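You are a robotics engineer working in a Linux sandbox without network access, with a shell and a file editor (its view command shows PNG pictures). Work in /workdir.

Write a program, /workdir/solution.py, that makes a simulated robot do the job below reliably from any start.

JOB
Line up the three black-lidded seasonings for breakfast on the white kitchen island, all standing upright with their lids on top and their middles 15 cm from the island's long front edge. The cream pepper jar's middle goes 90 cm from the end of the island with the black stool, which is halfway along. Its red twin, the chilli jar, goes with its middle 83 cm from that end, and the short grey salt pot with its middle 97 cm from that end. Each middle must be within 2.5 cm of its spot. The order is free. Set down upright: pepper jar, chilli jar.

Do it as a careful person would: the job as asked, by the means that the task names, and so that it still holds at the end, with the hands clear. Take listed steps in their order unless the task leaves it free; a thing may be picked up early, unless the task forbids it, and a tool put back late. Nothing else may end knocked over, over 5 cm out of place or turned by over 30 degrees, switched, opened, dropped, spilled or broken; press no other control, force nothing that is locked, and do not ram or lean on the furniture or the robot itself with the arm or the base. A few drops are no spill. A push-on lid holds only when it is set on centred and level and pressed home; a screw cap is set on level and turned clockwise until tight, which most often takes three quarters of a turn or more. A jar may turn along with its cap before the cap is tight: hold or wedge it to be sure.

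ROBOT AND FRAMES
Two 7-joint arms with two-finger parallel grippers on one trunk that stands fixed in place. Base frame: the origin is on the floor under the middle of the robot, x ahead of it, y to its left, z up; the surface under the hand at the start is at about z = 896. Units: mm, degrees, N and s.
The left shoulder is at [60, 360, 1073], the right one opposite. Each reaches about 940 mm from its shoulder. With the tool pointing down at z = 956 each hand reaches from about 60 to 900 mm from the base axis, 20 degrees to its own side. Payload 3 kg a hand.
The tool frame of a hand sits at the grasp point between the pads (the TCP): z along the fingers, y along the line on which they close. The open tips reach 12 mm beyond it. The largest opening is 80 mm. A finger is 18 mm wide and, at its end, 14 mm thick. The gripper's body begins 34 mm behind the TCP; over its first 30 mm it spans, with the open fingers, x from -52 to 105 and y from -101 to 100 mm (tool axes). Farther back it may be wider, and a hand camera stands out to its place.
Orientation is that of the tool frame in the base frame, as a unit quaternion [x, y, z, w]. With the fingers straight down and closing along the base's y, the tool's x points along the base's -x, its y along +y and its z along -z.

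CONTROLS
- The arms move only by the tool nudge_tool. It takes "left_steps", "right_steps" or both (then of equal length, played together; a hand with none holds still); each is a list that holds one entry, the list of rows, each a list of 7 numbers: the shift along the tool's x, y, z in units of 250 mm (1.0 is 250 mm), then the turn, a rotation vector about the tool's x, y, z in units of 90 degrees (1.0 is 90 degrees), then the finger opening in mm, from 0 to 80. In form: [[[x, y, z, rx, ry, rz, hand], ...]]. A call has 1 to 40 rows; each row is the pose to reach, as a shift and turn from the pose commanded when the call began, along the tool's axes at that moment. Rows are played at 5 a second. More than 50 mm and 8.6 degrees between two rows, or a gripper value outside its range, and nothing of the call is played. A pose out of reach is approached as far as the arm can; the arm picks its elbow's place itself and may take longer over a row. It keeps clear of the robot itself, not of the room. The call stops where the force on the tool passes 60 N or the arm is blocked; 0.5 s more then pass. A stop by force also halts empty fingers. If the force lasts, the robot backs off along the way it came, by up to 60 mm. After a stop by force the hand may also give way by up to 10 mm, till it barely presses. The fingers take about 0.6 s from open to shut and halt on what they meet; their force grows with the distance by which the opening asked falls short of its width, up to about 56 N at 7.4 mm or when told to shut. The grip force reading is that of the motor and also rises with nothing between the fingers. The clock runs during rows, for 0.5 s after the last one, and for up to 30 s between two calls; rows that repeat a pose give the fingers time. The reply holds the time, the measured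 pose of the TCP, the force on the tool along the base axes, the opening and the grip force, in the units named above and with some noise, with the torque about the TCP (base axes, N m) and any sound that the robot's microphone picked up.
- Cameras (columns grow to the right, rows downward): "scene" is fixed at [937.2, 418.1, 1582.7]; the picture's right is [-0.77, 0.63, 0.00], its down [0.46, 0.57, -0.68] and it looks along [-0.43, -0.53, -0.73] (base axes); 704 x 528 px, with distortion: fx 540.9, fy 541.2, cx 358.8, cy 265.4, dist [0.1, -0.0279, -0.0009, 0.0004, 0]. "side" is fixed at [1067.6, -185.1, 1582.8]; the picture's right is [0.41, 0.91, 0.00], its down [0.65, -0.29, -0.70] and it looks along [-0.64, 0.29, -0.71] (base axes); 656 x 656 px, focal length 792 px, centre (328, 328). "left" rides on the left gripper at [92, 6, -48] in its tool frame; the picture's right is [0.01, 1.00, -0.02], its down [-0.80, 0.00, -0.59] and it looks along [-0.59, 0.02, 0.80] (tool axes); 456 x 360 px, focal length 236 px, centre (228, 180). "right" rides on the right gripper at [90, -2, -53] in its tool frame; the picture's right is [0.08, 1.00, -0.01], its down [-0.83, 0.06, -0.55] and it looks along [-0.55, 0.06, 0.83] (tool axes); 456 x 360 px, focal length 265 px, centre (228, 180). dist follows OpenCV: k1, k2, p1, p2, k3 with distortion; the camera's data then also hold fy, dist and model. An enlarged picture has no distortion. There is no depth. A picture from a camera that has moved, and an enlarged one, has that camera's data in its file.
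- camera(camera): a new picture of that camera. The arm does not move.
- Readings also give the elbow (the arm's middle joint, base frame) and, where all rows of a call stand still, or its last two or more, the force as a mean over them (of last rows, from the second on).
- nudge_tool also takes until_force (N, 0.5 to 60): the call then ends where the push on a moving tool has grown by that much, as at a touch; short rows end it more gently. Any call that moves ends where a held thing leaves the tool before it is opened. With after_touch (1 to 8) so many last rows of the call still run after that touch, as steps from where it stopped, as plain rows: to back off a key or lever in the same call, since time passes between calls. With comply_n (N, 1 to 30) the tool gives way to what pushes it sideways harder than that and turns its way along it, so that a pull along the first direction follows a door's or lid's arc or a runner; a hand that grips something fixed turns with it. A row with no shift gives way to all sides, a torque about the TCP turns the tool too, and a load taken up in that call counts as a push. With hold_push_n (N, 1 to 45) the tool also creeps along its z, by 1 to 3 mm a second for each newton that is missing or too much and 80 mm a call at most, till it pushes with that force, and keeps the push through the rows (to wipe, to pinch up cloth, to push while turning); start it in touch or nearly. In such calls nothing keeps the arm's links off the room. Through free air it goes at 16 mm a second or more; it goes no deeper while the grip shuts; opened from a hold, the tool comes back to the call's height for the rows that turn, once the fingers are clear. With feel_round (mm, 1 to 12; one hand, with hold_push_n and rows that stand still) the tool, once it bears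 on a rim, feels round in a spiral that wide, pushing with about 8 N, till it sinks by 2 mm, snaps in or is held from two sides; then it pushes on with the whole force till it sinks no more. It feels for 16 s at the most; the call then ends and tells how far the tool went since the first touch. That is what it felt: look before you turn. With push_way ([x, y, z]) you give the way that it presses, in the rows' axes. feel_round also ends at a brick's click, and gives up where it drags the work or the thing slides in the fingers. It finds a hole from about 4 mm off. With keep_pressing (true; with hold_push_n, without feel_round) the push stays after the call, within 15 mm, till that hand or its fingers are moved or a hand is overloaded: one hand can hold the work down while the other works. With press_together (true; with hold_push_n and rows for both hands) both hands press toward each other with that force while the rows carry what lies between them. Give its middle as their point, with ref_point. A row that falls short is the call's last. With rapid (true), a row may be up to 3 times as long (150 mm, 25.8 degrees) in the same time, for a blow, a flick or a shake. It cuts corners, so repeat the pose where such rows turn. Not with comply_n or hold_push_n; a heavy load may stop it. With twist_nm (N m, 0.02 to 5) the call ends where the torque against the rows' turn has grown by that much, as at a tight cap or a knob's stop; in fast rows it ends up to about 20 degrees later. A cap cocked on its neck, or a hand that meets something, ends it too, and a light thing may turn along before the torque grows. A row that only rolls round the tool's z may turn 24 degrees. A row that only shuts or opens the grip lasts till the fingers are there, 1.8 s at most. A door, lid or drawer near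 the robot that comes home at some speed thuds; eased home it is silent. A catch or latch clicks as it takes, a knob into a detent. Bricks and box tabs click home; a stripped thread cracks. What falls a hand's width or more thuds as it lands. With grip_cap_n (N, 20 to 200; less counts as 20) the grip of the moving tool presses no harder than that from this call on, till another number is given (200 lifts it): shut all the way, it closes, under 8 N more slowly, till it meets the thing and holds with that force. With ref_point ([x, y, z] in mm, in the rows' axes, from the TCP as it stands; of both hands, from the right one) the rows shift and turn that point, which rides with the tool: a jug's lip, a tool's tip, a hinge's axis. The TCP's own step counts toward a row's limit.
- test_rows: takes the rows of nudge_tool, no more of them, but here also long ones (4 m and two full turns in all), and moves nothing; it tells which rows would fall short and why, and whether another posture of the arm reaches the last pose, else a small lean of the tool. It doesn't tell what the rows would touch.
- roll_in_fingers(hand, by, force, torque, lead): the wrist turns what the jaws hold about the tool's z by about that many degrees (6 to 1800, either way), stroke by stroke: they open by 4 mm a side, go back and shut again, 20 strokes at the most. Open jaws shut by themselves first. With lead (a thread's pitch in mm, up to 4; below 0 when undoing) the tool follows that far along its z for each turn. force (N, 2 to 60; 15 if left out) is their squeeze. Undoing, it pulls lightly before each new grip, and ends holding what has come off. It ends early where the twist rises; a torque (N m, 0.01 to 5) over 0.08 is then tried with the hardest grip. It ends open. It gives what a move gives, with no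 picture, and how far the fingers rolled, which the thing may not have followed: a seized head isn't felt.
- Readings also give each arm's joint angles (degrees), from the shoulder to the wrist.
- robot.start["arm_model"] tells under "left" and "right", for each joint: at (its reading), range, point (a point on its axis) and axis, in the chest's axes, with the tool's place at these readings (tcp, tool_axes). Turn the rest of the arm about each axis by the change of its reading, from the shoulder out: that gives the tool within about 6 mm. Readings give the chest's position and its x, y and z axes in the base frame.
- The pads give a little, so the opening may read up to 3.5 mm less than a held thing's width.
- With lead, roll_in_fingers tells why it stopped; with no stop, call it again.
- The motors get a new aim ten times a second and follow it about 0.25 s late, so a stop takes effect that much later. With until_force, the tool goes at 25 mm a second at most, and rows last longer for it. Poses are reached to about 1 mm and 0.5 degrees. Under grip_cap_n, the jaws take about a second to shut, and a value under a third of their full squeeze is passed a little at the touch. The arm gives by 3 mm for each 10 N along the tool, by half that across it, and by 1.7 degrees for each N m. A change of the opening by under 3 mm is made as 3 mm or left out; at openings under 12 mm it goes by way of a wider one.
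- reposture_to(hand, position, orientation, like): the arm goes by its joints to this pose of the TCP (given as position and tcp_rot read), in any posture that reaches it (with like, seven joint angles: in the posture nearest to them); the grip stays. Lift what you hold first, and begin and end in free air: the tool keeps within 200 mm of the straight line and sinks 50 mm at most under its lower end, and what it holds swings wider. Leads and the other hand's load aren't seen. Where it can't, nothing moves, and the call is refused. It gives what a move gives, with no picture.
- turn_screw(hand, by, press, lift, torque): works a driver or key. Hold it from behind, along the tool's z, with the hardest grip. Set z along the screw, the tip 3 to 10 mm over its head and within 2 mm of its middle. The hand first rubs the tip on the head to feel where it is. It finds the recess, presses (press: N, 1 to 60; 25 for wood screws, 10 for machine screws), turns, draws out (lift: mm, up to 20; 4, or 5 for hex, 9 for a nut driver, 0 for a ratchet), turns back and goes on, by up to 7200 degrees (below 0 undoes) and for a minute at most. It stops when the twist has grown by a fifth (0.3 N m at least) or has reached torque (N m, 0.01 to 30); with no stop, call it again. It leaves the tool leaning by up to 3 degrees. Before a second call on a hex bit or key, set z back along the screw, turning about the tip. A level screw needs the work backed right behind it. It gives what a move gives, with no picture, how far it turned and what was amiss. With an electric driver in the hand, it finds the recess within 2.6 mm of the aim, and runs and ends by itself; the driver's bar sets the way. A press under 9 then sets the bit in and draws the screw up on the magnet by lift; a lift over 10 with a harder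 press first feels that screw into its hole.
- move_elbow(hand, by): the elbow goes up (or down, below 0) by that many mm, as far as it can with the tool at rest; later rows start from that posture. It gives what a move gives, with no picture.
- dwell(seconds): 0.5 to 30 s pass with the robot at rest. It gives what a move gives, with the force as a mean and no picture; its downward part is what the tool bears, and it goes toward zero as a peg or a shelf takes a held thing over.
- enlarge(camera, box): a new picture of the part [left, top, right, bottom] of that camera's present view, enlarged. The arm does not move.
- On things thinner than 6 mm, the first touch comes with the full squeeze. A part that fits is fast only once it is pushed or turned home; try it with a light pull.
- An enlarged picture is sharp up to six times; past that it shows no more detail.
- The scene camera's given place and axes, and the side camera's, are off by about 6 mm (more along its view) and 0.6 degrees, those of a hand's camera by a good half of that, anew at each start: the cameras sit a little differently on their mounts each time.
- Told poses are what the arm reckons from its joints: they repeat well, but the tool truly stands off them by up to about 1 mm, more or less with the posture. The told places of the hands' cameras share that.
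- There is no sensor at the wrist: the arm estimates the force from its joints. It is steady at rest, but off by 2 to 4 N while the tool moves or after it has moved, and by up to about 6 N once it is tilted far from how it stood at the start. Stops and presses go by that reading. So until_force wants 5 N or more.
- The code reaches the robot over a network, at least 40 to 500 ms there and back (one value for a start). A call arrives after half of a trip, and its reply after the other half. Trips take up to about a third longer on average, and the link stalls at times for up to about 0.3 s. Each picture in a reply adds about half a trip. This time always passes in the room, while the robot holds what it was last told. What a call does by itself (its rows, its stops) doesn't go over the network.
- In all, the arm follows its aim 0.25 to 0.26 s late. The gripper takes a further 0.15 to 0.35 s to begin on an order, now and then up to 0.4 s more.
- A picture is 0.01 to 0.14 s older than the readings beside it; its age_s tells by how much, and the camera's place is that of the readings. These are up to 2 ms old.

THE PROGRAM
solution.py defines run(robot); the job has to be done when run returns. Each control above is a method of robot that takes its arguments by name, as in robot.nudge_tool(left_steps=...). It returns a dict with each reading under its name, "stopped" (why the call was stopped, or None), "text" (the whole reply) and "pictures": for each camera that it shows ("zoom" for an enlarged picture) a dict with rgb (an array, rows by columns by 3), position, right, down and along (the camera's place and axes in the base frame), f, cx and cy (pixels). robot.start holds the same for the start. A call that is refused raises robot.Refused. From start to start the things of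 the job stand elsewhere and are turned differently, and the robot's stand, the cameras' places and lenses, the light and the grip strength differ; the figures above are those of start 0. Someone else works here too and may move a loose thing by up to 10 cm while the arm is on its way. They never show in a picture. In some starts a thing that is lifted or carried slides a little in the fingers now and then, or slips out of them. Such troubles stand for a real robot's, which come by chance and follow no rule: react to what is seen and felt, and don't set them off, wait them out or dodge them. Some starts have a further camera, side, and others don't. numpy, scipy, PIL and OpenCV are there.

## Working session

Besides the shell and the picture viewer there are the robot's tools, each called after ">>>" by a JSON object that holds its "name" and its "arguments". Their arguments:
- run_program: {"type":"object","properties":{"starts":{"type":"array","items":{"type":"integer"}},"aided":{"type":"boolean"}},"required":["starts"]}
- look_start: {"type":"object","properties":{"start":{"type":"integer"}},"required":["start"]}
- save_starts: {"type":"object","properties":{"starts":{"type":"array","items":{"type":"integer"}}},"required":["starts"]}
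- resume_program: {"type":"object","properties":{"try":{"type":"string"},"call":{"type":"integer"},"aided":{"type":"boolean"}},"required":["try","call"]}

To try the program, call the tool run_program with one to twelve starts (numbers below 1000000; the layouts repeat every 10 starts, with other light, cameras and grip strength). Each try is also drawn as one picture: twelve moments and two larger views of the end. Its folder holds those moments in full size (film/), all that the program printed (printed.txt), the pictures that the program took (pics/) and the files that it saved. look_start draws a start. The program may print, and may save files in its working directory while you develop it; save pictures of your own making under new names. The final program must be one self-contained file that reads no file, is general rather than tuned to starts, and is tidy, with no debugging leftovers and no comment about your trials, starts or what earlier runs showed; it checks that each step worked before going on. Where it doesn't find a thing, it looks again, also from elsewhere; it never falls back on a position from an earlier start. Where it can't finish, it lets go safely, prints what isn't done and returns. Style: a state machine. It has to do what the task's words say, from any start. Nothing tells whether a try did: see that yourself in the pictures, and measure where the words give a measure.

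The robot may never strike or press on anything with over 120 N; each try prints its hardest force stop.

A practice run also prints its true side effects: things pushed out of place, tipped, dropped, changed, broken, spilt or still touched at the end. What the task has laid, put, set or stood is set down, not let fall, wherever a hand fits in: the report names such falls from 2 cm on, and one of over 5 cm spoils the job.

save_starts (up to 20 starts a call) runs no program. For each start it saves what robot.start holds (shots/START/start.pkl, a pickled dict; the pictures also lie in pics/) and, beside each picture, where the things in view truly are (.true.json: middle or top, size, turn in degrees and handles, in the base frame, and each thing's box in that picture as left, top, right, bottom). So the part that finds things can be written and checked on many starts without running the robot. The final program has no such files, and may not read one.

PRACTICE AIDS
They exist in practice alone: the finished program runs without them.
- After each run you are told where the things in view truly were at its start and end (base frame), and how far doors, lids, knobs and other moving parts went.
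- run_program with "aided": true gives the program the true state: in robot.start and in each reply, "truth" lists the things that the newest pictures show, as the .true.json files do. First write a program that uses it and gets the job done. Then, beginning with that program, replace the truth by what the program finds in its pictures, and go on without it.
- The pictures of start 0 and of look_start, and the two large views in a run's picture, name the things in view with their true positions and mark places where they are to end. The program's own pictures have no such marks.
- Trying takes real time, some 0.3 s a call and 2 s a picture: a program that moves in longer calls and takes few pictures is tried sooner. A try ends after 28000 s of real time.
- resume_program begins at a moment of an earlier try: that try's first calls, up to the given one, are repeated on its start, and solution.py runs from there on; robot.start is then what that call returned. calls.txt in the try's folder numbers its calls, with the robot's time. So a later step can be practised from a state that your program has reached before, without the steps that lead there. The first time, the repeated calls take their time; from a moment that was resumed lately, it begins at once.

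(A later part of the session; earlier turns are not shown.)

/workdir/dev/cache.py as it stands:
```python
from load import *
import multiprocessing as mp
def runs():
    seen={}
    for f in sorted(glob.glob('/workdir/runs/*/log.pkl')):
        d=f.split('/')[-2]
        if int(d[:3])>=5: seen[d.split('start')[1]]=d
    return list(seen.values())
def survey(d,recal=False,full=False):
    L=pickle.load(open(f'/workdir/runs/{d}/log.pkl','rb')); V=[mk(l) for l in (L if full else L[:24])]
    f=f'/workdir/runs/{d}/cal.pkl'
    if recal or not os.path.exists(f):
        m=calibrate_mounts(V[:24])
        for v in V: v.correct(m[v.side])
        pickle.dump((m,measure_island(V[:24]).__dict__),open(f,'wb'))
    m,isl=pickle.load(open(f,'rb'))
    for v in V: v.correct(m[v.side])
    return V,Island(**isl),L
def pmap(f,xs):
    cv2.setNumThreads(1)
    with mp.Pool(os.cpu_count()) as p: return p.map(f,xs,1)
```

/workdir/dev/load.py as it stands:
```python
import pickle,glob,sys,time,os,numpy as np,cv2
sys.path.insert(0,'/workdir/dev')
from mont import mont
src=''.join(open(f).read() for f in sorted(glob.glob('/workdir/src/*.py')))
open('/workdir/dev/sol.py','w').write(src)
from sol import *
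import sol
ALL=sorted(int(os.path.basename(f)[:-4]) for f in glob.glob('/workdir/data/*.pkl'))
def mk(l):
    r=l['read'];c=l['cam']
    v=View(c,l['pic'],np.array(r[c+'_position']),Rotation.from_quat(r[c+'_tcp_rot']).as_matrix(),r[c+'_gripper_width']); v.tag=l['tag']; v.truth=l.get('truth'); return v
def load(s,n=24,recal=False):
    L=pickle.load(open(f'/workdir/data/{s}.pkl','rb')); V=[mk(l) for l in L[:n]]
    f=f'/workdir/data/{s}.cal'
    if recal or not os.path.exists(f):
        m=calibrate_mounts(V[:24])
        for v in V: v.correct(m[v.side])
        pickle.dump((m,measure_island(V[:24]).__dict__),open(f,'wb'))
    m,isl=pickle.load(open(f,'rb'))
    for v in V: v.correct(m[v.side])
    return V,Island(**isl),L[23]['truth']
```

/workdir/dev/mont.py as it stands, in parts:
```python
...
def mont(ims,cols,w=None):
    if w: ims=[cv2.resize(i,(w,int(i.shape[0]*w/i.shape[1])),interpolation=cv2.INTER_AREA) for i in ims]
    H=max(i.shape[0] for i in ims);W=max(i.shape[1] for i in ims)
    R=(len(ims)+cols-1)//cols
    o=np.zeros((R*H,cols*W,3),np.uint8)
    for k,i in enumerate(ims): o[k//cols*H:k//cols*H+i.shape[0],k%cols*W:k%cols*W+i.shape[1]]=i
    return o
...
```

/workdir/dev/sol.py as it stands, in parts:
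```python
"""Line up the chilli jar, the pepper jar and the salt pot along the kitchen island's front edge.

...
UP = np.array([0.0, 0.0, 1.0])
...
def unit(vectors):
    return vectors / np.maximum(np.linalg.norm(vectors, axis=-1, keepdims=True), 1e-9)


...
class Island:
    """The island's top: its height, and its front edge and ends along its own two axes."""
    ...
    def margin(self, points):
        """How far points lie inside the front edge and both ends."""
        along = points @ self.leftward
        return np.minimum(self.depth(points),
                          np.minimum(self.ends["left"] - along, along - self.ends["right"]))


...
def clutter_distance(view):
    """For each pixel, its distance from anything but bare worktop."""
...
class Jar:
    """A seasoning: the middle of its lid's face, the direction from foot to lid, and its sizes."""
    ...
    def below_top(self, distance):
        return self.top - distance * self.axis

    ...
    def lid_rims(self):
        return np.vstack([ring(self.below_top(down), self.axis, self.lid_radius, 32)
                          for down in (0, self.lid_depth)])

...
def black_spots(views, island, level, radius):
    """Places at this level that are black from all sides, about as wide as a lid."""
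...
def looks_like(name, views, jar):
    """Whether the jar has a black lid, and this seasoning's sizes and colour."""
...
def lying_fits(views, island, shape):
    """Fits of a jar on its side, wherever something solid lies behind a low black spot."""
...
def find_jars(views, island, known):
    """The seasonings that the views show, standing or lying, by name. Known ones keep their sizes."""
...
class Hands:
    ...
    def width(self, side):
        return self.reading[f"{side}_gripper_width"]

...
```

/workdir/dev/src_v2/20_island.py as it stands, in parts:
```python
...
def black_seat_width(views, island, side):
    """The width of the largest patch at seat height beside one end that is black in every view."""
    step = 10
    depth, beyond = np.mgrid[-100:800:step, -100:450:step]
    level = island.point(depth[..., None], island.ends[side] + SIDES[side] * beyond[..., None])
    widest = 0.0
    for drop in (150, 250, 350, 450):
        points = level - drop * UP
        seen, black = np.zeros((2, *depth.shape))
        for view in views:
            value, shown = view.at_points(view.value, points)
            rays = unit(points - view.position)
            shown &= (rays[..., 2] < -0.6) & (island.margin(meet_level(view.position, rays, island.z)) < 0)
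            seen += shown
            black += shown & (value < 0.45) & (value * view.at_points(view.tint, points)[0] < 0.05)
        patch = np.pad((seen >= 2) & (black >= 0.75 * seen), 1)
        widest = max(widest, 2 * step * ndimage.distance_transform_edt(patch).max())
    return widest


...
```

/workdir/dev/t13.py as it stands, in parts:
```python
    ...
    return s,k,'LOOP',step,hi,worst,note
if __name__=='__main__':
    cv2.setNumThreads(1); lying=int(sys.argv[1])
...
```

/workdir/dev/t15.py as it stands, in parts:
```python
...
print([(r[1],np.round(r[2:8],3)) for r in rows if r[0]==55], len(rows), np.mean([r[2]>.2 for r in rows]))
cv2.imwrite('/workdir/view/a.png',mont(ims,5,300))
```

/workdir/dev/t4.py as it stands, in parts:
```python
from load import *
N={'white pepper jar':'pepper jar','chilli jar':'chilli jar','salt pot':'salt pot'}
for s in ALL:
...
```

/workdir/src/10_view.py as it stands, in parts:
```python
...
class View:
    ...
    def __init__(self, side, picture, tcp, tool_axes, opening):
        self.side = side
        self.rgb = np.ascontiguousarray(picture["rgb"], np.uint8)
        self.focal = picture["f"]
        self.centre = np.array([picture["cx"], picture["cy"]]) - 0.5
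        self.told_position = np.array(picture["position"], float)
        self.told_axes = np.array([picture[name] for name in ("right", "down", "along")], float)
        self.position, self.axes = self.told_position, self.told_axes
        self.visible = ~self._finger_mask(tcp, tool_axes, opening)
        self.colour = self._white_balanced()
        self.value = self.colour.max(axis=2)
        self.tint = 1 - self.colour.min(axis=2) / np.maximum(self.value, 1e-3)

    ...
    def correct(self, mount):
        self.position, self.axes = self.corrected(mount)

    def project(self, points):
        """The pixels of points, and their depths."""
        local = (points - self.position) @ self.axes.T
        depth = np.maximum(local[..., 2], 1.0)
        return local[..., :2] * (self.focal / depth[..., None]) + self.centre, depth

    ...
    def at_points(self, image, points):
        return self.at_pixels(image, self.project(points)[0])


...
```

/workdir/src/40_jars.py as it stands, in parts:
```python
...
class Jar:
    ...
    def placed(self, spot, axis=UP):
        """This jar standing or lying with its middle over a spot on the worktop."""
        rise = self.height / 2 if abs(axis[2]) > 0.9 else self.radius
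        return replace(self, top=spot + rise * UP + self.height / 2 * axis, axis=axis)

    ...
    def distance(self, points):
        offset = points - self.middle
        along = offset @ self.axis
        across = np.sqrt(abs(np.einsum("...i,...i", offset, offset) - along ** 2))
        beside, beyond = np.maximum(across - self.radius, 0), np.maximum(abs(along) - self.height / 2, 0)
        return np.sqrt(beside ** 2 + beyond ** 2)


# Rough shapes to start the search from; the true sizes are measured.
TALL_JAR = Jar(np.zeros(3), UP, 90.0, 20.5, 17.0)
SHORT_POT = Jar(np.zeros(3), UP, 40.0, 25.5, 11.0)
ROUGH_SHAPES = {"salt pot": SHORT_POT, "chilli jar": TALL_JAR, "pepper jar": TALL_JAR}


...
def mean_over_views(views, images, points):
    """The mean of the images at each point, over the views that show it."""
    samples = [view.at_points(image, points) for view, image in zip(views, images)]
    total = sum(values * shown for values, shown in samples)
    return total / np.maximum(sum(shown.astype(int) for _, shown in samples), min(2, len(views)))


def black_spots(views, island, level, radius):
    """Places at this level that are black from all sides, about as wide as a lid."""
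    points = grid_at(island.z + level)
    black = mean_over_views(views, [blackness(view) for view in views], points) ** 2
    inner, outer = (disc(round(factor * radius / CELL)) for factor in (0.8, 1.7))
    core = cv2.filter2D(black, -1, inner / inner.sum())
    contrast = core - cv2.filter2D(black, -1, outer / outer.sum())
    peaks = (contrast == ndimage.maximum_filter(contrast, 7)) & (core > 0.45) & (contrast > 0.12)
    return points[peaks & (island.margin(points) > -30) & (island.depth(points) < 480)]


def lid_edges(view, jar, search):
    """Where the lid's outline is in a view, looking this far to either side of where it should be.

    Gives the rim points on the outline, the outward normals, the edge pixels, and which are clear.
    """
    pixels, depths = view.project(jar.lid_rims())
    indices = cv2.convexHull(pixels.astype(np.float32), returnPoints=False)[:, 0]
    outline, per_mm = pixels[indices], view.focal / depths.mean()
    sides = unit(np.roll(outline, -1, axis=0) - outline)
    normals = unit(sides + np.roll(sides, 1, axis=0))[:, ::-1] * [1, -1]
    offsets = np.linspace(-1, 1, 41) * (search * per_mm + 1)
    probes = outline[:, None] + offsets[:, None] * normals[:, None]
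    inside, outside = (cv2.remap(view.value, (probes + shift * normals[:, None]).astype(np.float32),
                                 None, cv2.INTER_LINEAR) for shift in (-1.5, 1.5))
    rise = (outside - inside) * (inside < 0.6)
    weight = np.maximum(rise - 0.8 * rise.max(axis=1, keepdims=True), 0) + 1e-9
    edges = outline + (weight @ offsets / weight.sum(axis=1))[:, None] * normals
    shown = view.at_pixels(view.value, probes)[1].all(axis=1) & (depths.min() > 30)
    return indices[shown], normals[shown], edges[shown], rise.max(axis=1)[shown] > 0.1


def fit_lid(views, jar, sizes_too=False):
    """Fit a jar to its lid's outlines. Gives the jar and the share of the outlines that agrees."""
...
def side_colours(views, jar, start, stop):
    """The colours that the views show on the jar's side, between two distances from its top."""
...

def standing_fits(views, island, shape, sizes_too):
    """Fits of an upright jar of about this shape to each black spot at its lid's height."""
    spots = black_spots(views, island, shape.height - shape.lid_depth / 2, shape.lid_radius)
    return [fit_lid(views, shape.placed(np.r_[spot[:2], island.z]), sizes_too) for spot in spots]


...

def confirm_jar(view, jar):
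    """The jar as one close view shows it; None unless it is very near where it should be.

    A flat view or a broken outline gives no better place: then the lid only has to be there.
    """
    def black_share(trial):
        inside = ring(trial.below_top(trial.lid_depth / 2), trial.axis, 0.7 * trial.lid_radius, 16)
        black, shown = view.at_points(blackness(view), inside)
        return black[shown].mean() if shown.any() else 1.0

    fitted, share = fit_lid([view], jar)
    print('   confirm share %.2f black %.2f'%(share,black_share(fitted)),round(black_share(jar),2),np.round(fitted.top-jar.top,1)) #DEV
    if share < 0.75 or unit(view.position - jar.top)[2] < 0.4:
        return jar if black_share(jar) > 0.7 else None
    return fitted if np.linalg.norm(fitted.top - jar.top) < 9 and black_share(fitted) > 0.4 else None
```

```bash
cd /workdir && sed -i 's/(value < 0.45) & (value \* view.at_points(view.tint, points)\[0\] < 0.05)/(value < 0.55) \& (value * view.at_points(view.tint, points)[0] < 0.08)/' src/20_island.py && grep -n "0.08" src/20_island.py; python3 - <<'E'
import json,glob,collections
T=collections.defaultdict(list)
for f in glob.glob('/workdir/shots/*/pics/*.true.json'):
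    d=json.load(open(f)); d=d if isinstance(d,list) else d.get('things',d)
    for t in d:
        if any(k in t['name'] for k in('pepper','chilli','salt')) and 'tilt' in t: T[t['name']].append(t['tilt'])
print({k:(len(v),max(v)) for k,v in T.items()}); print(t)
E
cd dev; cat > t17.py <<'E'
# groups of high views in which a jar truly lies
from cache import *
NM={'chilli jar':'chilli jar','pepper jar':'white pepper jar'}
def groups(V):
    G=[];cur=[]
    for a,b in zip(V,V[1:]):
        if a.side=='left' and b.side=='right' and b.tag==a.tag+1 and a.position[2]>1280 and b.position[2]>1280:
            if cur and a.tag-cur[-1].tag>3: G.append(cur);cur=[]
            cur+=[a,b]
    G.append(cur); out=[]
    for g in G:
        if len(g)%24==8: out.append(g[:8]); g=g[8:]
        out+=[g[i:i+24] for i in range(0,len(g),24)]
    return out
def f(d):
    V,I,L=survey(d,full=True); K=find_jars(V[:24],I,{}); cases=[]; close=[]
    for g in groups(V):
        for n,tn in NM.items():
            t=g[-1].truth[tn]
            if t['tilt']>60: cases.append((d,n,t,[L[V.index(v)] for v in g]))
    for v,l in zip(V,L):
        for n,tn in NM.items():
            t=v.truth.get(tn)
            if t and t['tilt']>60 and l['read'][v.side+'_gripper_width']>60 and np.linalg.norm(np.array(l['read'][v.side+'_position'])-t['centre'])<160: close.append((d,n,t,[l]))
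    for c in cases+close:
        for l in c[3]: l['truth']=None
    pickle.dump((cases,close,{n:j.__dict__ for n,j in K.items()}),open(f'/workdir/runs/{d}/lying.pkl','wb'))
    return d,len(cases),len(close),cases and cases[0][2]
if __name__=='__main__':
  ds=[os.path.basename(os.path.dirname(p)) for p in sorted(glob.glob('/workdir/runs/*/out.txt')) if __import__('re').search(r'TRUTH moved (chilli|white pepper) jar.*\] (8|9)\d ',open(p).read())]
  for d in ds: print(f(d))
E
time python3 t17.py
```

```text
107:            black += shown & (value < 0.55) & (value * view.at_points(view.tint, points)[0] < 0.08)
{'white pepper jar': (480, 0), 'chilli jar': (480, 0), 'salt pot': (480, 0)}
{'name': 'long life milk carton', 'centre': [1021.0, 388.0, 994.0], 'size': [90.0, 61.0, 203.0], 'yaw': -124.0, 'tilt': 0, 'foot_top_z': [893.0, 1096.0], 'box': [296, 258, 355, 360]}
('008_start23', 5, 13, {'name': 'white pepper jar', 'centre': [766.0, -171.0, 916.0], 'size': [45.0, 45.0, 93.0], 'yaw': 175.0, 'tilt': 90, 'foot_top_z': [890.0, 942.0]})
('009_start30', 2, 8, {'name': 'chilli jar', 'centre': [718.0, -193.0, 919.0], 'size': [45.0, 45.0, 89.0], 'yaw': 12.0, 'tilt': 90, 'foot_top_z': [888.0, 949.0]})
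('009_start36', 1, 12, {'name': 'white pepper jar', 'centre': [801.0, -253.0, 917.0], 'size': [47.0, 47.0, 91.0], 'yaw': 95.0, 'tilt': 90, 'foot_top_z': [886.0, 949.0]})
('011_start51', 24, 19, {'name': 'chilli jar', 'centre': [680.0, -334.0, 917.0], 'size': [46.0, 46.0, 91.0], 'yaw': -11.0, 'tilt': 90, 'foot_top_z': [885.0, 948.0]})
('011_start53', 4, 8, {'name': 'chilli jar', 'centre': [743.0, -311.0, 916.0], 'size': [45.0, 45.0, 93.0], 'yaw': -80.0, 'tilt': 90, 'foot_top_z': [891.0, 940.0]})
('011_start54', 1, 9, {'name': 'chilli jar', 'centre': [655.0, 148.0, 918.0], 'size': [45.0, 45.0, 92.0], 'yaw': -107.0, 'tilt': 90, 'foot_top_z': [888.0, 948.0]})
('011_start57', 4, 3, {'name': 'chilli jar', 'centre': [643.0, -488.0, 930.0], 'size': [46.0, 46.0, 92.0], 'yaw': -158.0, 'tilt': 90, 'foot_top_z': [904.0, 956.0]})
('011_start59', 19, 30, {'name': 'white pepper jar', 'centre': [721.0, 109.0, 925.0], 'size': [44.0, 44.0, 93.0], 'yaw': -138.0, 'tilt': 90, 'foot_top_z': [893.0, 956.0]})
real	1m19.116s
user	1m15.610s
sys	0m3.807s
```

```bash
cd /workdir/dev; cat > t18.py <<'E'
from cache import *
def cases(d,which=0):
    C=pickle.load(open(f'/workdir/runs/{d}/lying.pkl','rb')); m,isl=pickle.load(open(f'/workdir/runs/{d}/cal.pkl','rb'))
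    K={n:Jar(**j) for n,j in C[2].items()}
    for k,(d,n,t,ls) in enumerate(C[which]):
        V=[mk(l) for l in ls]
        for v in V: v.correct(m[v.side])
        yield k,n,t,V,Island(**isl),K
def crop(v,c,jar=None,r=45,z=180):
    p=v.project(np.array(c,float))[0]; s=z/(2*r)
    M=np.array([[s,0,z/2-s*p[0]],[0,s,z/2-s*p[1]]]); im=cv2.warpAffine(v.rgb[...,::-1].copy(),M,(z,z),flags=cv2.INTER_CUBIC)
    if jar:
        for q in v.project(np.vstack([jar.lid_rims()[::2],jar.below_top(jar.height)]))[0]: cv2.circle(im,tuple(int(x) for x in M@np.r_[q,1]),1,(0,255,0),-1)
    return im
def f(d):
    out=[];ims=[];last=None
    for k,n,t,V,I,K in cases(d):
        t0=time.time(); j=find_jars(V,I,K).get(n); e=round(np.linalg.norm(j.middle-t['centre'])) if j else None
        out.append(f'{k}/{len(V)}:{e}')
        if (e is None or e>9) and (last is None or np.linalg.norm(np.subtract(last,t['centre']))>5):
            last=t['centre']
            W=[v for v in V if v.at_points(v.value,np.array(t['centre']))[1]][:8]; row=[crop(v,t['centre'],j) for v in W]
            cv2.putText(row[0],f'{d[-2:]}:{k}',(5,20),0,.7,(255,0,0),2); ims.append(mont(row,8))
    print(d,*out,flush=True); return ims
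DS=[p.split('/')[-2] for p in sorted(glob.glob('/workdir/runs/*/lying.pkl'))]
if __name__=='__main__':
    ims=sum(pmap(f,DS),[])
    if ims: cv2.imwrite('/workdir/view/a.png',np.vstack(ims))
E
time python3 t18.py
```

```text
009_start30 0/8:1 1/8:1
009_start36 0/8:3
008_start23 0/8:3 1/8:3 2/8:2 3/8:2 4/8:2
011_start53 0/8:2 1/8:2 2/8:None 3/24:3
011_start54 0/8:1
011_start51 0/8:None 1/24:None 2/24:None 3/24:1 4/8:2 5/8:2 6/8:2 7/8:1 8/8:2 9/8:2 10/8:2 11/8:1 12/8:1 13/8:2 14/24:2 15/8:2 16/24:1 17/8:None 18/24:None 19/8:None 20/24:None 21/24:None 22/24:None 23/8:None
011_start57 0/8:None 1/24:None 2/24:None 3/24:None
011_start59 0/8:2 1/8:3 2/8:3 3/8:2 4/8:3 5/8:3 6/8:74 7/24:None 8/24:None 9/24:None 10/24:75 11/8:75 12/8:75 13/8:75 14/8:74 15/8:74 16/8:74 17/8:74 18/8:75
real	2m40.137s
user	4m24.580s
sys	0m0.559s
```

View /workdir/view/a.png

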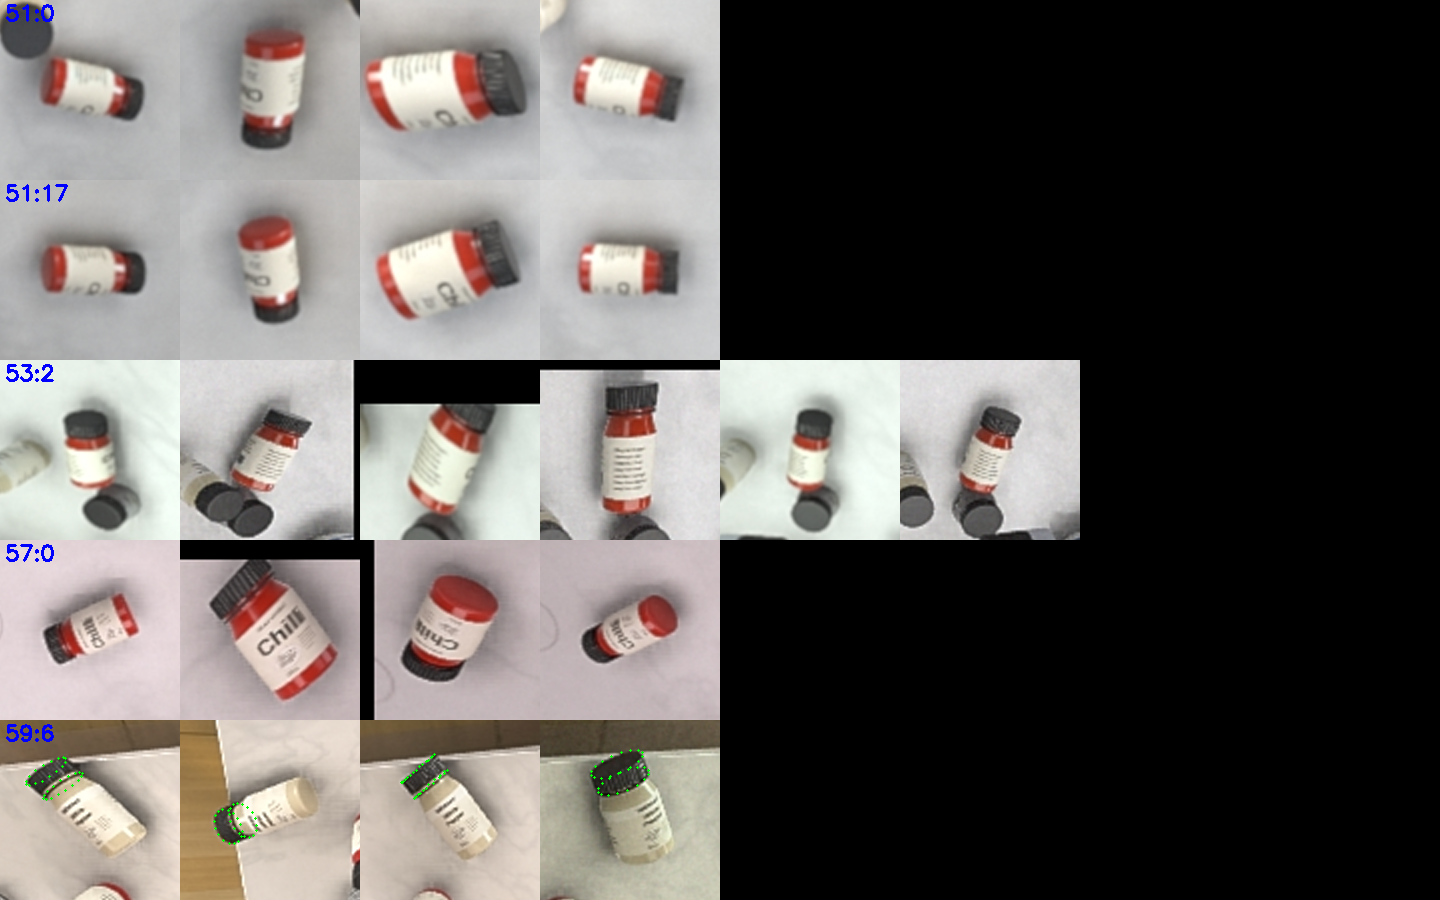

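```bash
cd /workdir/dev; cat > t19.py <<'E'
from t18 import *
for d,ks in (('011_start51',(0,1,17,18)),('011_start53',(2,)),('011_start57',(0,1)),('011_start59',(6,7))):
    for k,n,t,V,I,K in cases(d):
        if k not in ks: continue
        sh=K[n]; sp=black_spots(V,I,sh.radius,sh.lid_depth)
        print(d,k,len(V),'spots',len(sp),[round(x) for x in np.linalg.norm(sp-t['centre'],axis=1) if x<80],np.round([sh.height,sh.lid_radius,sh.lid_depth],1))
        for j,s in sorted(lying_fits(V,I,sh),key=lambda f:-f[1]):
            e=np.linalg.norm(j.middle-t['centre'])
            if e<15: print('    ',round(e),round(s,2),looks_like(n,V,j),sol.DBG)
E
python3 t19.py
```

```text
011_start51 0 8 spots 7 [] [89.1 20.5 16.8]
011_start51 1 24 spots 6 [] [89.1 20.5 16.8]
011_start51 17 8 spots 6 [] [89.1 20.5 16.8]
011_start51 18 24 spots 5 [] [89.1 20.5 16.8]
011_start53 2 8 spots 26 [37, 75] [89.1 20.7 15.6]
011_start57 0 8 spots 34 [] [90.2 20.3 17.3]
011_start57 1 24 spots 12 [] [90.2 20.3 17.3]
011_start59 6 8 spots 11 [42] [90.6 19.9 17.1]
     3 0.71 True [0.31 0.   0.8  0.96 0.86]
     3 0.68 True [0.31 0.   0.8  0.97 0.86]
011_start59 7 24 spots 13 [80, 41] [90.6 19.9 17.1]
     2 0.58 True [0.31 0.   0.77 0.97 0.87]
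     2 0.57 True [0.31 0.   0.77 0.97 0.87]
```

```bash
cd /workdir && cp -r src dev/src_v3 && python3 - <<'E'
p='src/40_jars.py'; s=open(p).read()
s=s.replace('''        return np.sqrt(beside ** 2 + beyond ** 2)
''','''        return np.sqrt(beside ** 2 + beyond ** 2)

    def hides(self, points, view):
        """Which points of the lid lie behind the jar's body in a view."""
        body = replace(self, top=self.below_top(self.lid_depth), height=self.height - self.lid_depth)
        sight = points + np.arange(5.0, 50.0, 5.0)[:, None, None] * unit(view.position - points)
        return (body.distance(sight) == 0).any(axis=0)
''')
s=s.replace('''    pixels, depths = view.project(jar.lid_rims())
''','''    rims = jar.lid_rims()
    pixels, depths = view.project(rims)
''')
s=s.replace('''.all(axis=1) & (depths.min() > 30)
''','''.all(axis=1) & (depths.min() > 30)
    shown &= ~jar.hides(rims[indices], view)
''')
a=s.index('def standing_fits'); b=s.index('def confirm_jar')
s=s[:a]+'''def find_standing(name, views, island, shape, sizes_too):
    """The best fit of this seasoning to a black spot at its lid's height, if there is one."""
    spots = black_spots(views, island, shape.height - shape.lid_depth / 2, shape.lid_radius)
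    fits = dict(fit_lid(views, shape.placed(np.r_[spot[:2], island.z]), sizes_too) for spot in spots)
    return max((jar for jar, share in fits.items() if share > 0.6 and looks_like(name, views, jar)),
               key=fits.get, default=None)


def find_lying(name, views, island, shape):
    """The best fit of this seasoning on its side to a low black spot with a body behind it, if any."""
    def has_body(jar):
        core = jar.below_top(np.linspace(jar.lid_depth, jar.height - 5, 8)[:, None])
        return island.margin(jar.middle) > 0 and mean_over_views(views, clutter, core).mean() > 0.8

    def warmth(jar):
        """How much of the shoulder and of the foot is red or cream, as beside the tall jars' labels."""
        bands = [side_colours(views, jar, start, start + 6) for start in (jar.lid_depth + 6, jar.height - 9)]
        return min((band[:, 2] < 0.93 * band[:, 0]).sum() / (len(band) + 1) for band in bands)

    clutter = [clutter_distance(view) == 0 for view in views]
    rise, fits = 0.7 * shape.lid_radius, {}
    for spot in black_spots(views, island, shape.radius + rise, 0.6 * shape.lid_depth):
        for axis in map(heading, range(0, 360, 20)):
            guess = replace(shape, top=spot - rise * UP + axis * shape.lid_depth / 2, axis=axis)
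            if has_body(guess) and looks_like(name, views, guess):
                jar, share = fit_lid(views, guess)
                if share > 0.45 and has_body(jar) and looks_like(name, views, jar):
                    fits[jar] = share + 0.5 * warmth(jar)
                    DBL.append((jar,share,warmth(jar))) #DEV
    return max((jar for jar, score in fits.items() if score > 0.8), key=fits.get, default=None)


DBL=[] #DEV
def find_jars(views, island, known):
    """The seasonings that the views show, standing or lying, by name. Known ones keep their sizes."""
    found = {}
    for name, rough in ROUGH_SHAPES.items():
        shape = known.get(name, rough)
        jar = (find_standing(name, views, island, shape, name not in known)
               or find_lying(name, views, island, shape))
        if jar:
            found[name] = jar
    return found


'''+s[b:]
s=s.replace('''        return black[shown].mean() if shown.any() else 1.0''','''        shown &= ~trial.hides(inside, view)
        return black[shown].mean() if shown.any() else 1.0''')
open(p,'w').write(s)
E
cd dev; cat > t20.py <<'E'
from t18 import *
def f(d):
    out=[];last={}
    for k,n,t,V,I,K in cases(d):
        key=(len(V),tuple(np.round(np.array(t['centre'])/6)))
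        if key in last: continue
        last[key]=1
        sol.DBL.clear(); t0=time.time(); j=find_lying(n,V,I,K[n]); e=round(np.linalg.norm(j.middle-t['centre'])) if j else None
        best=lambda ok:max([(round(s+.5*w,2),round(s,2),round(w,2)) for j,s,w in sol.DBL if (np.linalg.norm(j.middle-t['centre'])<20)==ok],default=())
        out.append(f'{d[-2:]}:{k}/{len(V)} err {e} true {np.array(best(True))} false {np.array(best(False))} {time.time()-t0:.0f}s')
    return out
for o in pmap(f,DS): print(*o,sep='\n')
E
time python3 t20.py
```

```text
23:0/8 err 3 true [1.47 0.99 0.97] false [] 1s
23:2/8 err 1 true [1.45 0.96 0.97] false [] 1s
30:0/8 err 1 true [1.49 1.   0.99] false [] 0s
30:1/8 err 1 true [1.5 1.  1. ] false [] 0s
36:0/8 err 3 true [1.4  0.91 0.97] false [0.52 0.52 0.  ] 1s
51:0/8 err None true [] false [] 0s
51:1/24 err 0 true [1.43 0.94 0.99] false [] 1s
51:4/8 err 1 true [1.5 1.  1. ] false [] 0s
51:14/24 err 1 true [1.47 0.98 0.99] false [] 1s
51:17/8 err 1 true [1.47 0.97 0.98] false [] 0s
51:18/24 err 1 true [1.47 0.98 0.98] false [] 2s
53:0/8 err 2 true [1.3 0.8 1. ] false [] 1s
53:1/8 err 2 true [1.37 0.88 0.99] false [] 1s
53:2/8 err None true [] false [] 1s
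53:3/24 err 2 true [1.18 0.73 0.89] false [] 1s
54:0/8 err 1 true [1.42 0.92 1.  ] false [] 0s
57:0/8 err 3 true [1.42 0.92 1.  ] false [] 1s
57:1/24 err 2 true [1.46 0.96 1.  ] false [] 1s
59:0/8 err 2 true [1.47 0.99 0.97] false [] 1s
59:1/8 err 3 true [1.32 0.88 0.87] false [] 0s
59:3/8 err 2 true [1.34 0.89 0.89] false [] 0s
59:4/8 err 3 true [1.45 0.97 0.95] false [] 1s
59:5/8 err 3 true [1.38 0.92 0.92] false [] 0s
59:6/8 err 3 true [1.32 0.86 0.9 ] false [] 1s
59:7/24 err 2 true [1.13 0.68 0.9 ] false [] 1s
real	0m28.573s
user	0m47.683s
sys	0m1.006s
```

```bash
cd /workdir; sed -i 's/& (core > 0.45) & (contrast > 0.12)/\& (core > 0.3) \& (contrast > 0.12)/' src/40_jars.py; cd dev; python3 t20.py | grep -E 'None|false \[[0-9]|51:0|53:2'
cat > t21.py <<'E'
from t18 import *
import io,contextlib
ims=[]
for d in DS:
    H=list(cases(d)); found={}
    for k,n,t,V,I,K in cases(d,1):
        h=[c for c in H if np.linalg.norm(np.subtract(c[2]['centre'],t['centre']))<2]
        if not h: continue
        if h[-1][0] not in found: found[h[-1][0]]=find_lying(n,h[-1][3],I,K[n])
        j=found[h[-1][0]]
        if not j: continue
        b=io.StringIO()
        with contextlib.redirect_stdout(b): c=confirm_jar(V[0],j)
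        e=c and round(np.linalg.norm(c.middle-t['centre']))
        ims.append(crop(V[0],t['centre'],c or j,90)); cv2.putText(ims[-1],f'{d[-2:]}:{k} {e}',(5,20),0,.7,(255,0,0),2)
        if e is None or e>4: print(d,k,e,b.getvalue().strip())
print(len(ims)); cv2.imwrite('/workdir/view/a.png',mont(ims,10,150))
E
python3 t21.py
```

```text
36:0/8 err 3 true [1.4  0.91 0.97] false [0.52 0.52 0.  ] 1s
51:0/8 err None true [] false [] 0s
53:2/8 err None true [] false [] 1s
008_start23 2 6 confirm share 0.75 black 1.00 1.0 [-1.6  0.7  0. ]
011_start53 1 5 confirm share 1.00 black 1.00 1.0 [-2.9 -2.6  0. ]
011_start53 3 6 confirm share 1.00 black 1.00 1.0 [-3.7 -1.1  0. ]
011_start53 4 5 confirm share 1.00 black 1.00 1.0 [-3.  -0.5  0. ]
75
```

View /workdir/view/a.png

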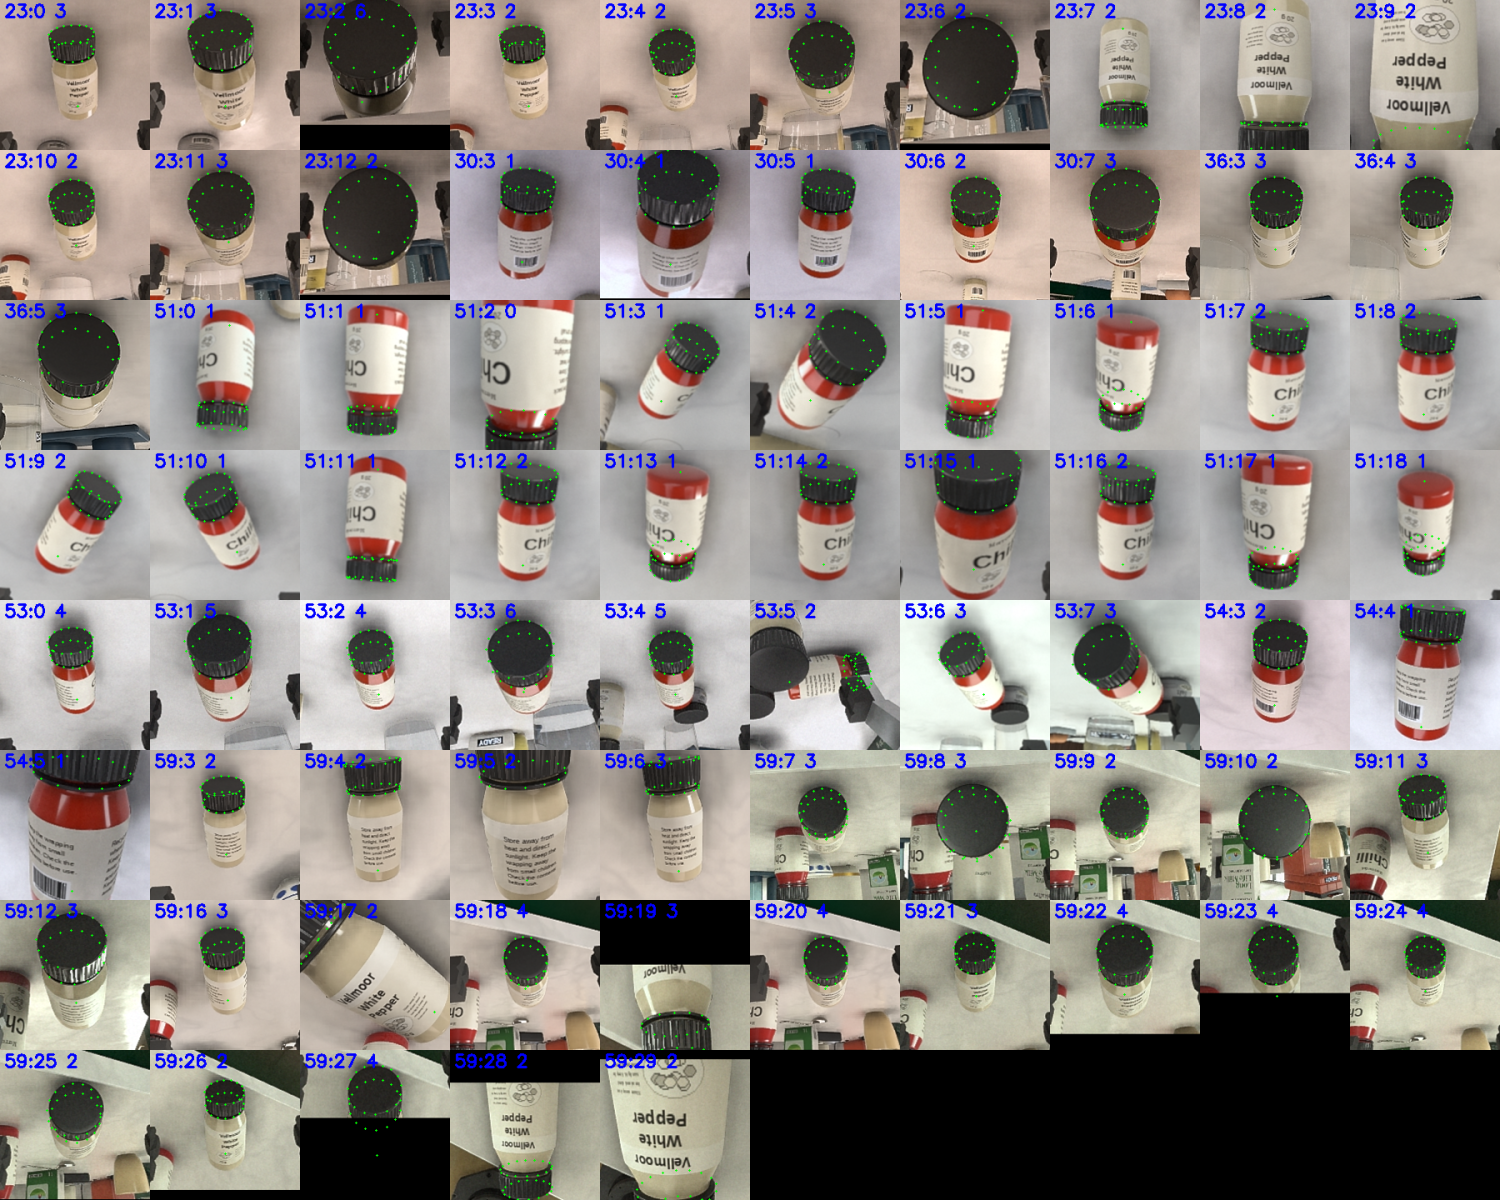

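```bash
cd /workdir; sed -i 's/& (core > 0.3) & (contrast > 0.12)/\& (core > 0.45) \& (contrast > 0.12)/; s/mean_over_views(views, clutter, core).mean() > 0.8/mean_over_views(views, clutter, core).mean() > 0.6/' src/40_jars.py; (cd dev; python3 t20.py | grep -E 'None|false \[[0-9]|51:0|53:2'); for d in runs/00[5-9]* runs/01*; do n=$(grep -c "^   call.*left the tool" $d/out.txt); g=$(grep -c "STATE CARRY" $d/out.txt); [ "$n" != 0 ] && echo -n "${d#runs/}:$n/$g "; done; echo; sed -n '188,195p' runs/011_start59/calls.txt | cut -c1-260; cd dev; python3 - <<'E'
import pickle,numpy as np
for d,rs in (('011_start59',[(48,56),(188,196),(214,221),(268,275),(296,304),(348,357)]),('011_start57',[(46,54),(76,83),(124,132)])):
    L=pickle.load(open(f'/workdir/runs/{d}/log.pkl','rb'))
    for a,b in rs:
        for l in L:
            if a<=l['tag']<=b and l['cam']=='right':
                r=l['read']; t=l['truth']['white pepper jar' if d[-1]=='9' else 'chilli jar']
                print(d[-2:],l['tag'],r['t'],r['right_position'],r['right_gripper_width'],r['right_finger_force'],t['centre'],t['tilt'])
E
```

```text
36:0/8 err 3 true [1.4  0.91 0.97] false [0.74 0.74 0.  ] 3s
51:0/8 err 1 true [1.49 0.99 0.99] false [] 0s
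53:2/8 err 2 true [1.29 0.8  0.99] false [] 1s
59:3/8 err 2 true [1.34 0.89 0.92] false [0.62 0.59 0.06] 2s
59:6/8 err 3 true [1.32 0.86 0.9 ] false [0.52 0.52 0.  ] 1s
007_start24:1/4 008_start23:1/3 009_start30:1/4 010_start23:1/5 010_start47:3/8 010_start48:1/4 011_start51:2/5 011_start53:1/6 011_start57:3/0 011_start59:6/9 
188 359.7 s nudge_tool
189 361.5 s nudge_tool
190 363.4 s nudge_tool
191 363.5 s camera
192 363.8 s camera
193 365.1 s nudge_tool
194 367.0 s nudge_tool
195 369.0 s nudge_tool
59 48 65.0 [629.5, -72.6, 996.8] 68.0 0.1 [637.0, -113.0, 949.0] 0
59 53 71.4 [635.9, -112.4, 1015.3] 39.8 37.2 [636.0, -114.0, 982.0] 0
59 192 363.4 [757.9, -281.3, 1016.2] 39.5 37.4 [592.0, 113.0, 924.0] 90
59 214 413.9 [731.8, -257.7, 1090.5] 67.8 0.0 [592.0, 113.0, 924.0] 90
59 216 417.6 [743.2, -262.9, 1023.8] 67.8 0.2 [592.0, 113.0, 924.0] 90
59 272 526.5 [558.1, 113.8, 959.8] 39.8 37.1 [592.0, 114.0, 958.0] 90
59 296 573.6 [537.4, 77.9, 958.4] 67.8 0.0 [588.0, 110.0, 925.0] 90
59 301 579.9 [560.1, 92.5, 959.6] 39.8 37.1 [588.0, 110.0, 954.0] 86
59 349 672.9 [534.7, 233.4, 958.8] 67.8 0.2 [595.0, 234.0, 924.0] 90
59 354 679.6 [561.3, 233.9, 959.7] 39.8 36.6 [595.0, 234.0, 958.0] 90
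57 47 85.5 [584.5, -480.4, 1057.2] 69.0 0.0 [657.0, -437.0, 954.0] 0
57 49 89.8 [628.8, -452.0, 1013.3] 69.0 0.1 [657.0, -437.0, 954.0] 0
57 80 145.7 [656.8, -436.9, 1020.1] 40.3 45.7 [656.0, -437.0, 962.0] 1
57 125 227.9 [644.0, -492.7, 1041.8] 69.2 0.0 [644.0, -493.0, 931.0] 90
57 127 232.1 [644.0, -492.1, 973.8] 69.2 0.0 [644.0, -493.0, 931.0] 90
```

```bash
cd /workdir; awk '/STATE SURVEY 1265/{f=1} f' runs/011_start51/out.txt | cut -c1-330 | grep -v -E "^STATE (CHOOSE|APPROACH|GRASP|RECOVER|SET_DOWN|RELEASE)|confirm" | head -24; cd dev; python3 - <<'E'
import pickle,numpy as np
L=pickle.load(open(f'/workdir/runs/011_start51/log.pkl','rb'))
for l in L:
    r=l['read']
    if l['cam']=='left' and (np.linalg.norm(np.array(r['left_position'])-[540,200,1300])<3 or 760<l['tag']<785): print(l['tag'],np.round(r['left_position']),np.round(r['left_joint angles']),np.round(r['right_joint angles']))
E
```

```text
STATE SURVEY 1265.3
Not found: chilli jar
   way salt pot left 34.0 3 [152.  57.  57.]
   plan salt pot left [602 342 920 -20  10] [707 -90 920 -30  10] 36.2
   travel right 0 0 93
   travel left 0 0 84
   test left hand would fall short: row 11, 12, 13, 14, 15, 16, 17 (row 11: joint 1 at its end (1 is at the shoulder); short by 64.0 mm and 0.0 degrees; another posture of the arm reaches the last pose)
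   way salt pot left 34.0 3 [127.  31.  49.]
   plan salt pot left [602 342 920 -40  10] [707 -90 920 -70  10] 34.3
   travel left 0 0 84
   test left hand would fall short: row 10, 11, 12, 13, 14, 15, 16 (row 10: joint 1 at its end (1 is at the shoulder); short by 59.0 mm and 0.0 degrees; another posture of the arm reaches the last pose)
   way salt pot left 34.0 3 [165.  54.  66.]
   plan salt pot left [602 342 920  20  10] [707 -90 920  40  10] 33.4
   travel left 0 0 84
STATE CARRY 1355.8
CARRY was interrupted: a hand fell short
STATE TURN_BACK 1368.9
   touch True 0.2
   way salt pot left 34.0 3 [165.  54.  66.]
   plan salt pot left [602 341 920  20  10] [707 -90 920  40  10] 33.4
   travel left 0 0 84
STATE CARRY 1399.9
CARRY was interrupted: a hand fell short
STATE TURN_BACK 1413.0
4 [ 540.  200. 1301.] [ 11.   0.   6.  82.   3. 107.  18.] [  9.   0.   8.  83.   3. 106.  18.]
85 [ 540.  200. 1301.] [  6.   0.  12.  83.   3. 107.  17.] [ 25.  -0.  -8.  83.   3. 106.  18.]
164 [ 539.  200. 1300.] [ 17.   0.   0.  83.   3. 107.  18.] [ 28.  -0. -11.  83.   3. 106.  18.]
230 [ 540.  200. 1300.] [  8.   0.   9.  83.   3. 107.  18.] [ 40.   0. -23.  83.   3. 107.  18.]
253 [ 541.  200. 1299.] [ 18.  -0.  -1.  83.   3. 106.  18.] [ 43.   0. -26.  83.   3. 107.  18.]
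276 [ 540.  200. 1300.] [ 27.  -0. -10.  83.   3. 107.  17.] [ 49.  -0. -32.  83.   3. 107.  18.]
297 [ 541.  202. 1299.] [ 42.   0. -25.  83.   3. 107.  17.] [ 57.  -0. -40.  83.   3. 106.  18.]
318 [ 540.  200. 1300.] [ 60.  -0. -42.  83.   3. 106.  18.] [ 64.  -0. -47.  83.   3. 106.  18.]
339 [ 540.  200. 1300.] [ 91.  -0. -74.  83.   3. 106.  18.] [ 77.   0. -60.  83.   3. 107.  18.]
360 [ 541.  200. 1300.] [121. -30. -77.  81. -24. 112.  40.] [110.  -7. -86.  83.  -4. 107.  23.]
383 [ 539.  200. 1300.] [129. -47. -68.  80. -38. 119.  51.] [115. -18. -82.  83. -13. 108.  31.]
404 [ 540.  201. 1300.] [138. -59. -59.  78. -51. 129.  59.] [112. -12. -84.  83.  -7. 107.  26.]
418 [ 540.  199. 1300.] [144. -66. -53.  77. -58. 134.  64.] [122. -35. -74.  82. -28. 113.  43.]
479 [ 541.  201. 1300.] [ 87.   1. -71.  82.   4. 107.  17.] [127. -42. -71.  80. -34. 117.  48.]
562 [ 540.  200. 1300.] [118. -25. -79.  82. -19. 110.  36.] [118. -24. -80.  82. -18. 110.  35.]
565 [ 540.  200. 1300.] [118. -25. -79.  82. -19. 110.  36.] [118. -24. -80.  82. -18. 110.  35.]
622 [ 540.  199. 1300.] [118. -24. -80.  82. -18. 109.  36.] [121. -32. -76.  82. -26. 112.  41.]
701 [ 540.  201. 1299.] [116. -22. -80.  83. -17. 109.  34.] [119. -26. -80.  82. -20. 110.  36.]
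768 [ 584.  336. 1029.] [102. -76. -74. 127. -79.  91.  71.] [ 70. -58. -49. 106. -38. 105. -35.]
773 [ 586.  336. 1029.] [102. -76. -74. 127. -79.  91.  71.] [ 70. -58. -49. 106. -38. 105. -35.]
775 [596. 339. 963.] [102. -79. -82. 128. -86.  86.  71.] [ 70. -58. -49. 106. -38. 105. -35.]
779 [603. 342. 955.] [103. -79. -83. 127. -86.  86.  71.] [ 70. -58. -49. 106. -38. 105. -35.]
782 [657. 184. 953.] [131. -76. -87. 109. -86.  88.  91.] [ 70. -58. -49. 106. -38. 105. -35.]
842 [ 540.  201. 1301.] [139. -60. -58.  77. -52. 129.  60.] [118. -24. -80.  82. -18. 110.  36.]
```

```bash
cd /workdir; python3 - <<'E'
import pickle,numpy as np
for s in range(100,110):
    d=pickle.load(open(f'shots/{s}/start.pkl','rb')); print(s,np.round(d['left_joint angles']).astype(int),np.round(d['right_joint angles']).astype(int))
print([j['range'] for j in d['arm_model']['left']['joints']] if 'joints' in d['arm_model']['left'] else d['arm_model']['left'].keys())
E
cat > solution.py <<'E'
def run(robot):
    r=robot.start
    for side in ("left","right"):
        print(r['t'],r[side+'_position'],r[side+'_joint angles'],r[side+'_elbow'])
        r=robot.reposture_to(hand=side,position=list(r[side+'_position']),orientation=list(r[side+'_tcp_rot']),like=[0,0,0,90,0,90,0])
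        print(r['t'],r['stopped'],r[side+'_position'],r[side+'_joint angles'],r[side+'_elbow'],[l for l in r['text'].split('\n') if not l.startswith(('left','right','chest'))],sorted(r))
E
sed -n 700,702p runs/011_start51/calls.txt
```

```text
100 [  7  -8   6 114   1  74  13] [ 10  -3   5 105   0  78  15]
101 [  9 -10   6 117   1  73  15] [  8 -28   6 135   3  73  12]
102 [14  5  5 94  0 81 19] [  0  -7   0 115   0  71   0]
103 [ 21 -11   6 116   1  75  26] [  7 -30   6 133   3  77  12]
104 [11  4  5 97  0 79 16] [ 12 -10   5 120   1  70  16]
105 [  3 -14   4 114   1  80   7] [ 17  -6   6 113   1  73  23]
106 [  8 -16   9 118   2  78  16] [ 11 -18   9 128   3  70  18]
107 [16 15  5 90 -1 75 21] [ -1 -21  -2 122  -1  80  -3]
108 [  8   2   6 106   0  72  14] [  6 -16   8 116   2  80  14]
109 [ 10 -20   9 116   3  83  18] [  8 -19   8 123   3  76  15]
dict_keys(['at', 'range', 'point', 'axis', 'slides', 'tcp', 'tool_axes'])
700 1276.5 s nudge_tool
701 1276.8 s camera
702 1277.3 s camera
```

>>> {"name": "resume_program", "arguments": {"try": "011_start51", "call": 417, "aided": true}}

```text
start 51: the program ran to its end; ended at 696 s after 2 calls; force stops 0; side effects: chilli jar tipped; picture: runs/017_start51/film.png
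truly, at the start (base frame, mm): white pepper jar middle [603.0, -413.0, 939.0], turned 99.0 degrees; island front top [683.0, -22.0, 894.0], turned -180.0 degrees; chilli jar middle [677.0, -197.0, 939.0], turned 11.0 degrees; salt pot middle [603.0, 342.0, 913.0], turned -94.0 degrees; book middle [661.0, -586.0, 988.0], turned -125.0 degrees; teaspoon middle [874.0, 246.0, 901.0], turned -132.0 degrees; tea cup middle [844.0, 414.0, 929.0], turned -149.0 degrees; used capsule bowl middle [873.0, -5.0, 919.0], turned -130.0 degrees; water jug middle [915.0, -339.0, 998.0], turned -97.0 degrees; drinking glass middle [909.0, -131.0, 949.0], turned -180.0 degrees; long life milk carton middle [1051.0, 282.0, 995.0], turned -144.0 degrees
truly, at the end (base frame, mm): white pepper jar middle [603.0, -413.0, 939.0], turned 99.0 degrees; island front top [683.0, -22.0, 894.0], turned -180.0 degrees; chilli jar middle [725.0, -301.0, 916.0], turned 37.0 degrees; salt pot middle [603.0, 342.0, 913.0], turned -94.0 degrees
truly, parts that move: boil key slides from 0 (shut) to 2 (open) mm: -0 at the start, -0 to -0 on the way, -0 at the end; pour key slides from 0 (shut) to 2 (open) mm: -0 at the start, -0 to -0 on the way, -0 at the end
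686.9 [539.7, 199.3, 1299.7] [143.8, -66.5, -52.6, 76.8, -58.4, 134.3, 63.8] [315.8, 465.8, 1244.8]
691.5 None [539.2, 199.3, 1299.9] [26.4, -0.1, -9.3, 83.0, 3.2, 106.6, 17.8] [138.0, 336.0, 1388.9] ['t: 691.5'] ['chest axes', 'chest position', 'left_contact_force', 'left_elbow', 'left_finger_force', 'left_gripper_width', 'left_joint angles', 'left_moment', 'left_position', 'left_tcp_rot', 'pictures', 'right_contact_force', 'right_elbow', 'right_finger_force', 'right_gripper_width', 'right_joint angles', 'right_moment', 'right_position', 'right_tcp_rot', 'stopped', 't', 'text', 'truth']
691.5 [539.6, -199.8, 1299.5] [122.4, -34.6, -74.3, 81.9, -27.8, 112.7, 43.2] [213.0, -454.0, 1345.8]
695.6 None [540.0, -199.8, 1298.4] [19.2, -0.1, -2.0, 83.2, 2.9, 106.4, 17.9] [138.0, -336.0, 1388.9] ['t: 695.6'] ['chest axes', 'chest position', 'left_contact_force', 'left_elbow', 'left_finger_force', 'left_gripper_width', 'left_joint angles', 'left_moment', 'left_position', 'left_tcp_rot', 'pictures', 'right_contact_force', 'right_elbow', 'right_finger_force', 'right_gripper_width', 'right_joint angles', 'right_moment', 'right_position', 'right_tcp_rot', 'stopped', 't', 'text', 'truth']
```

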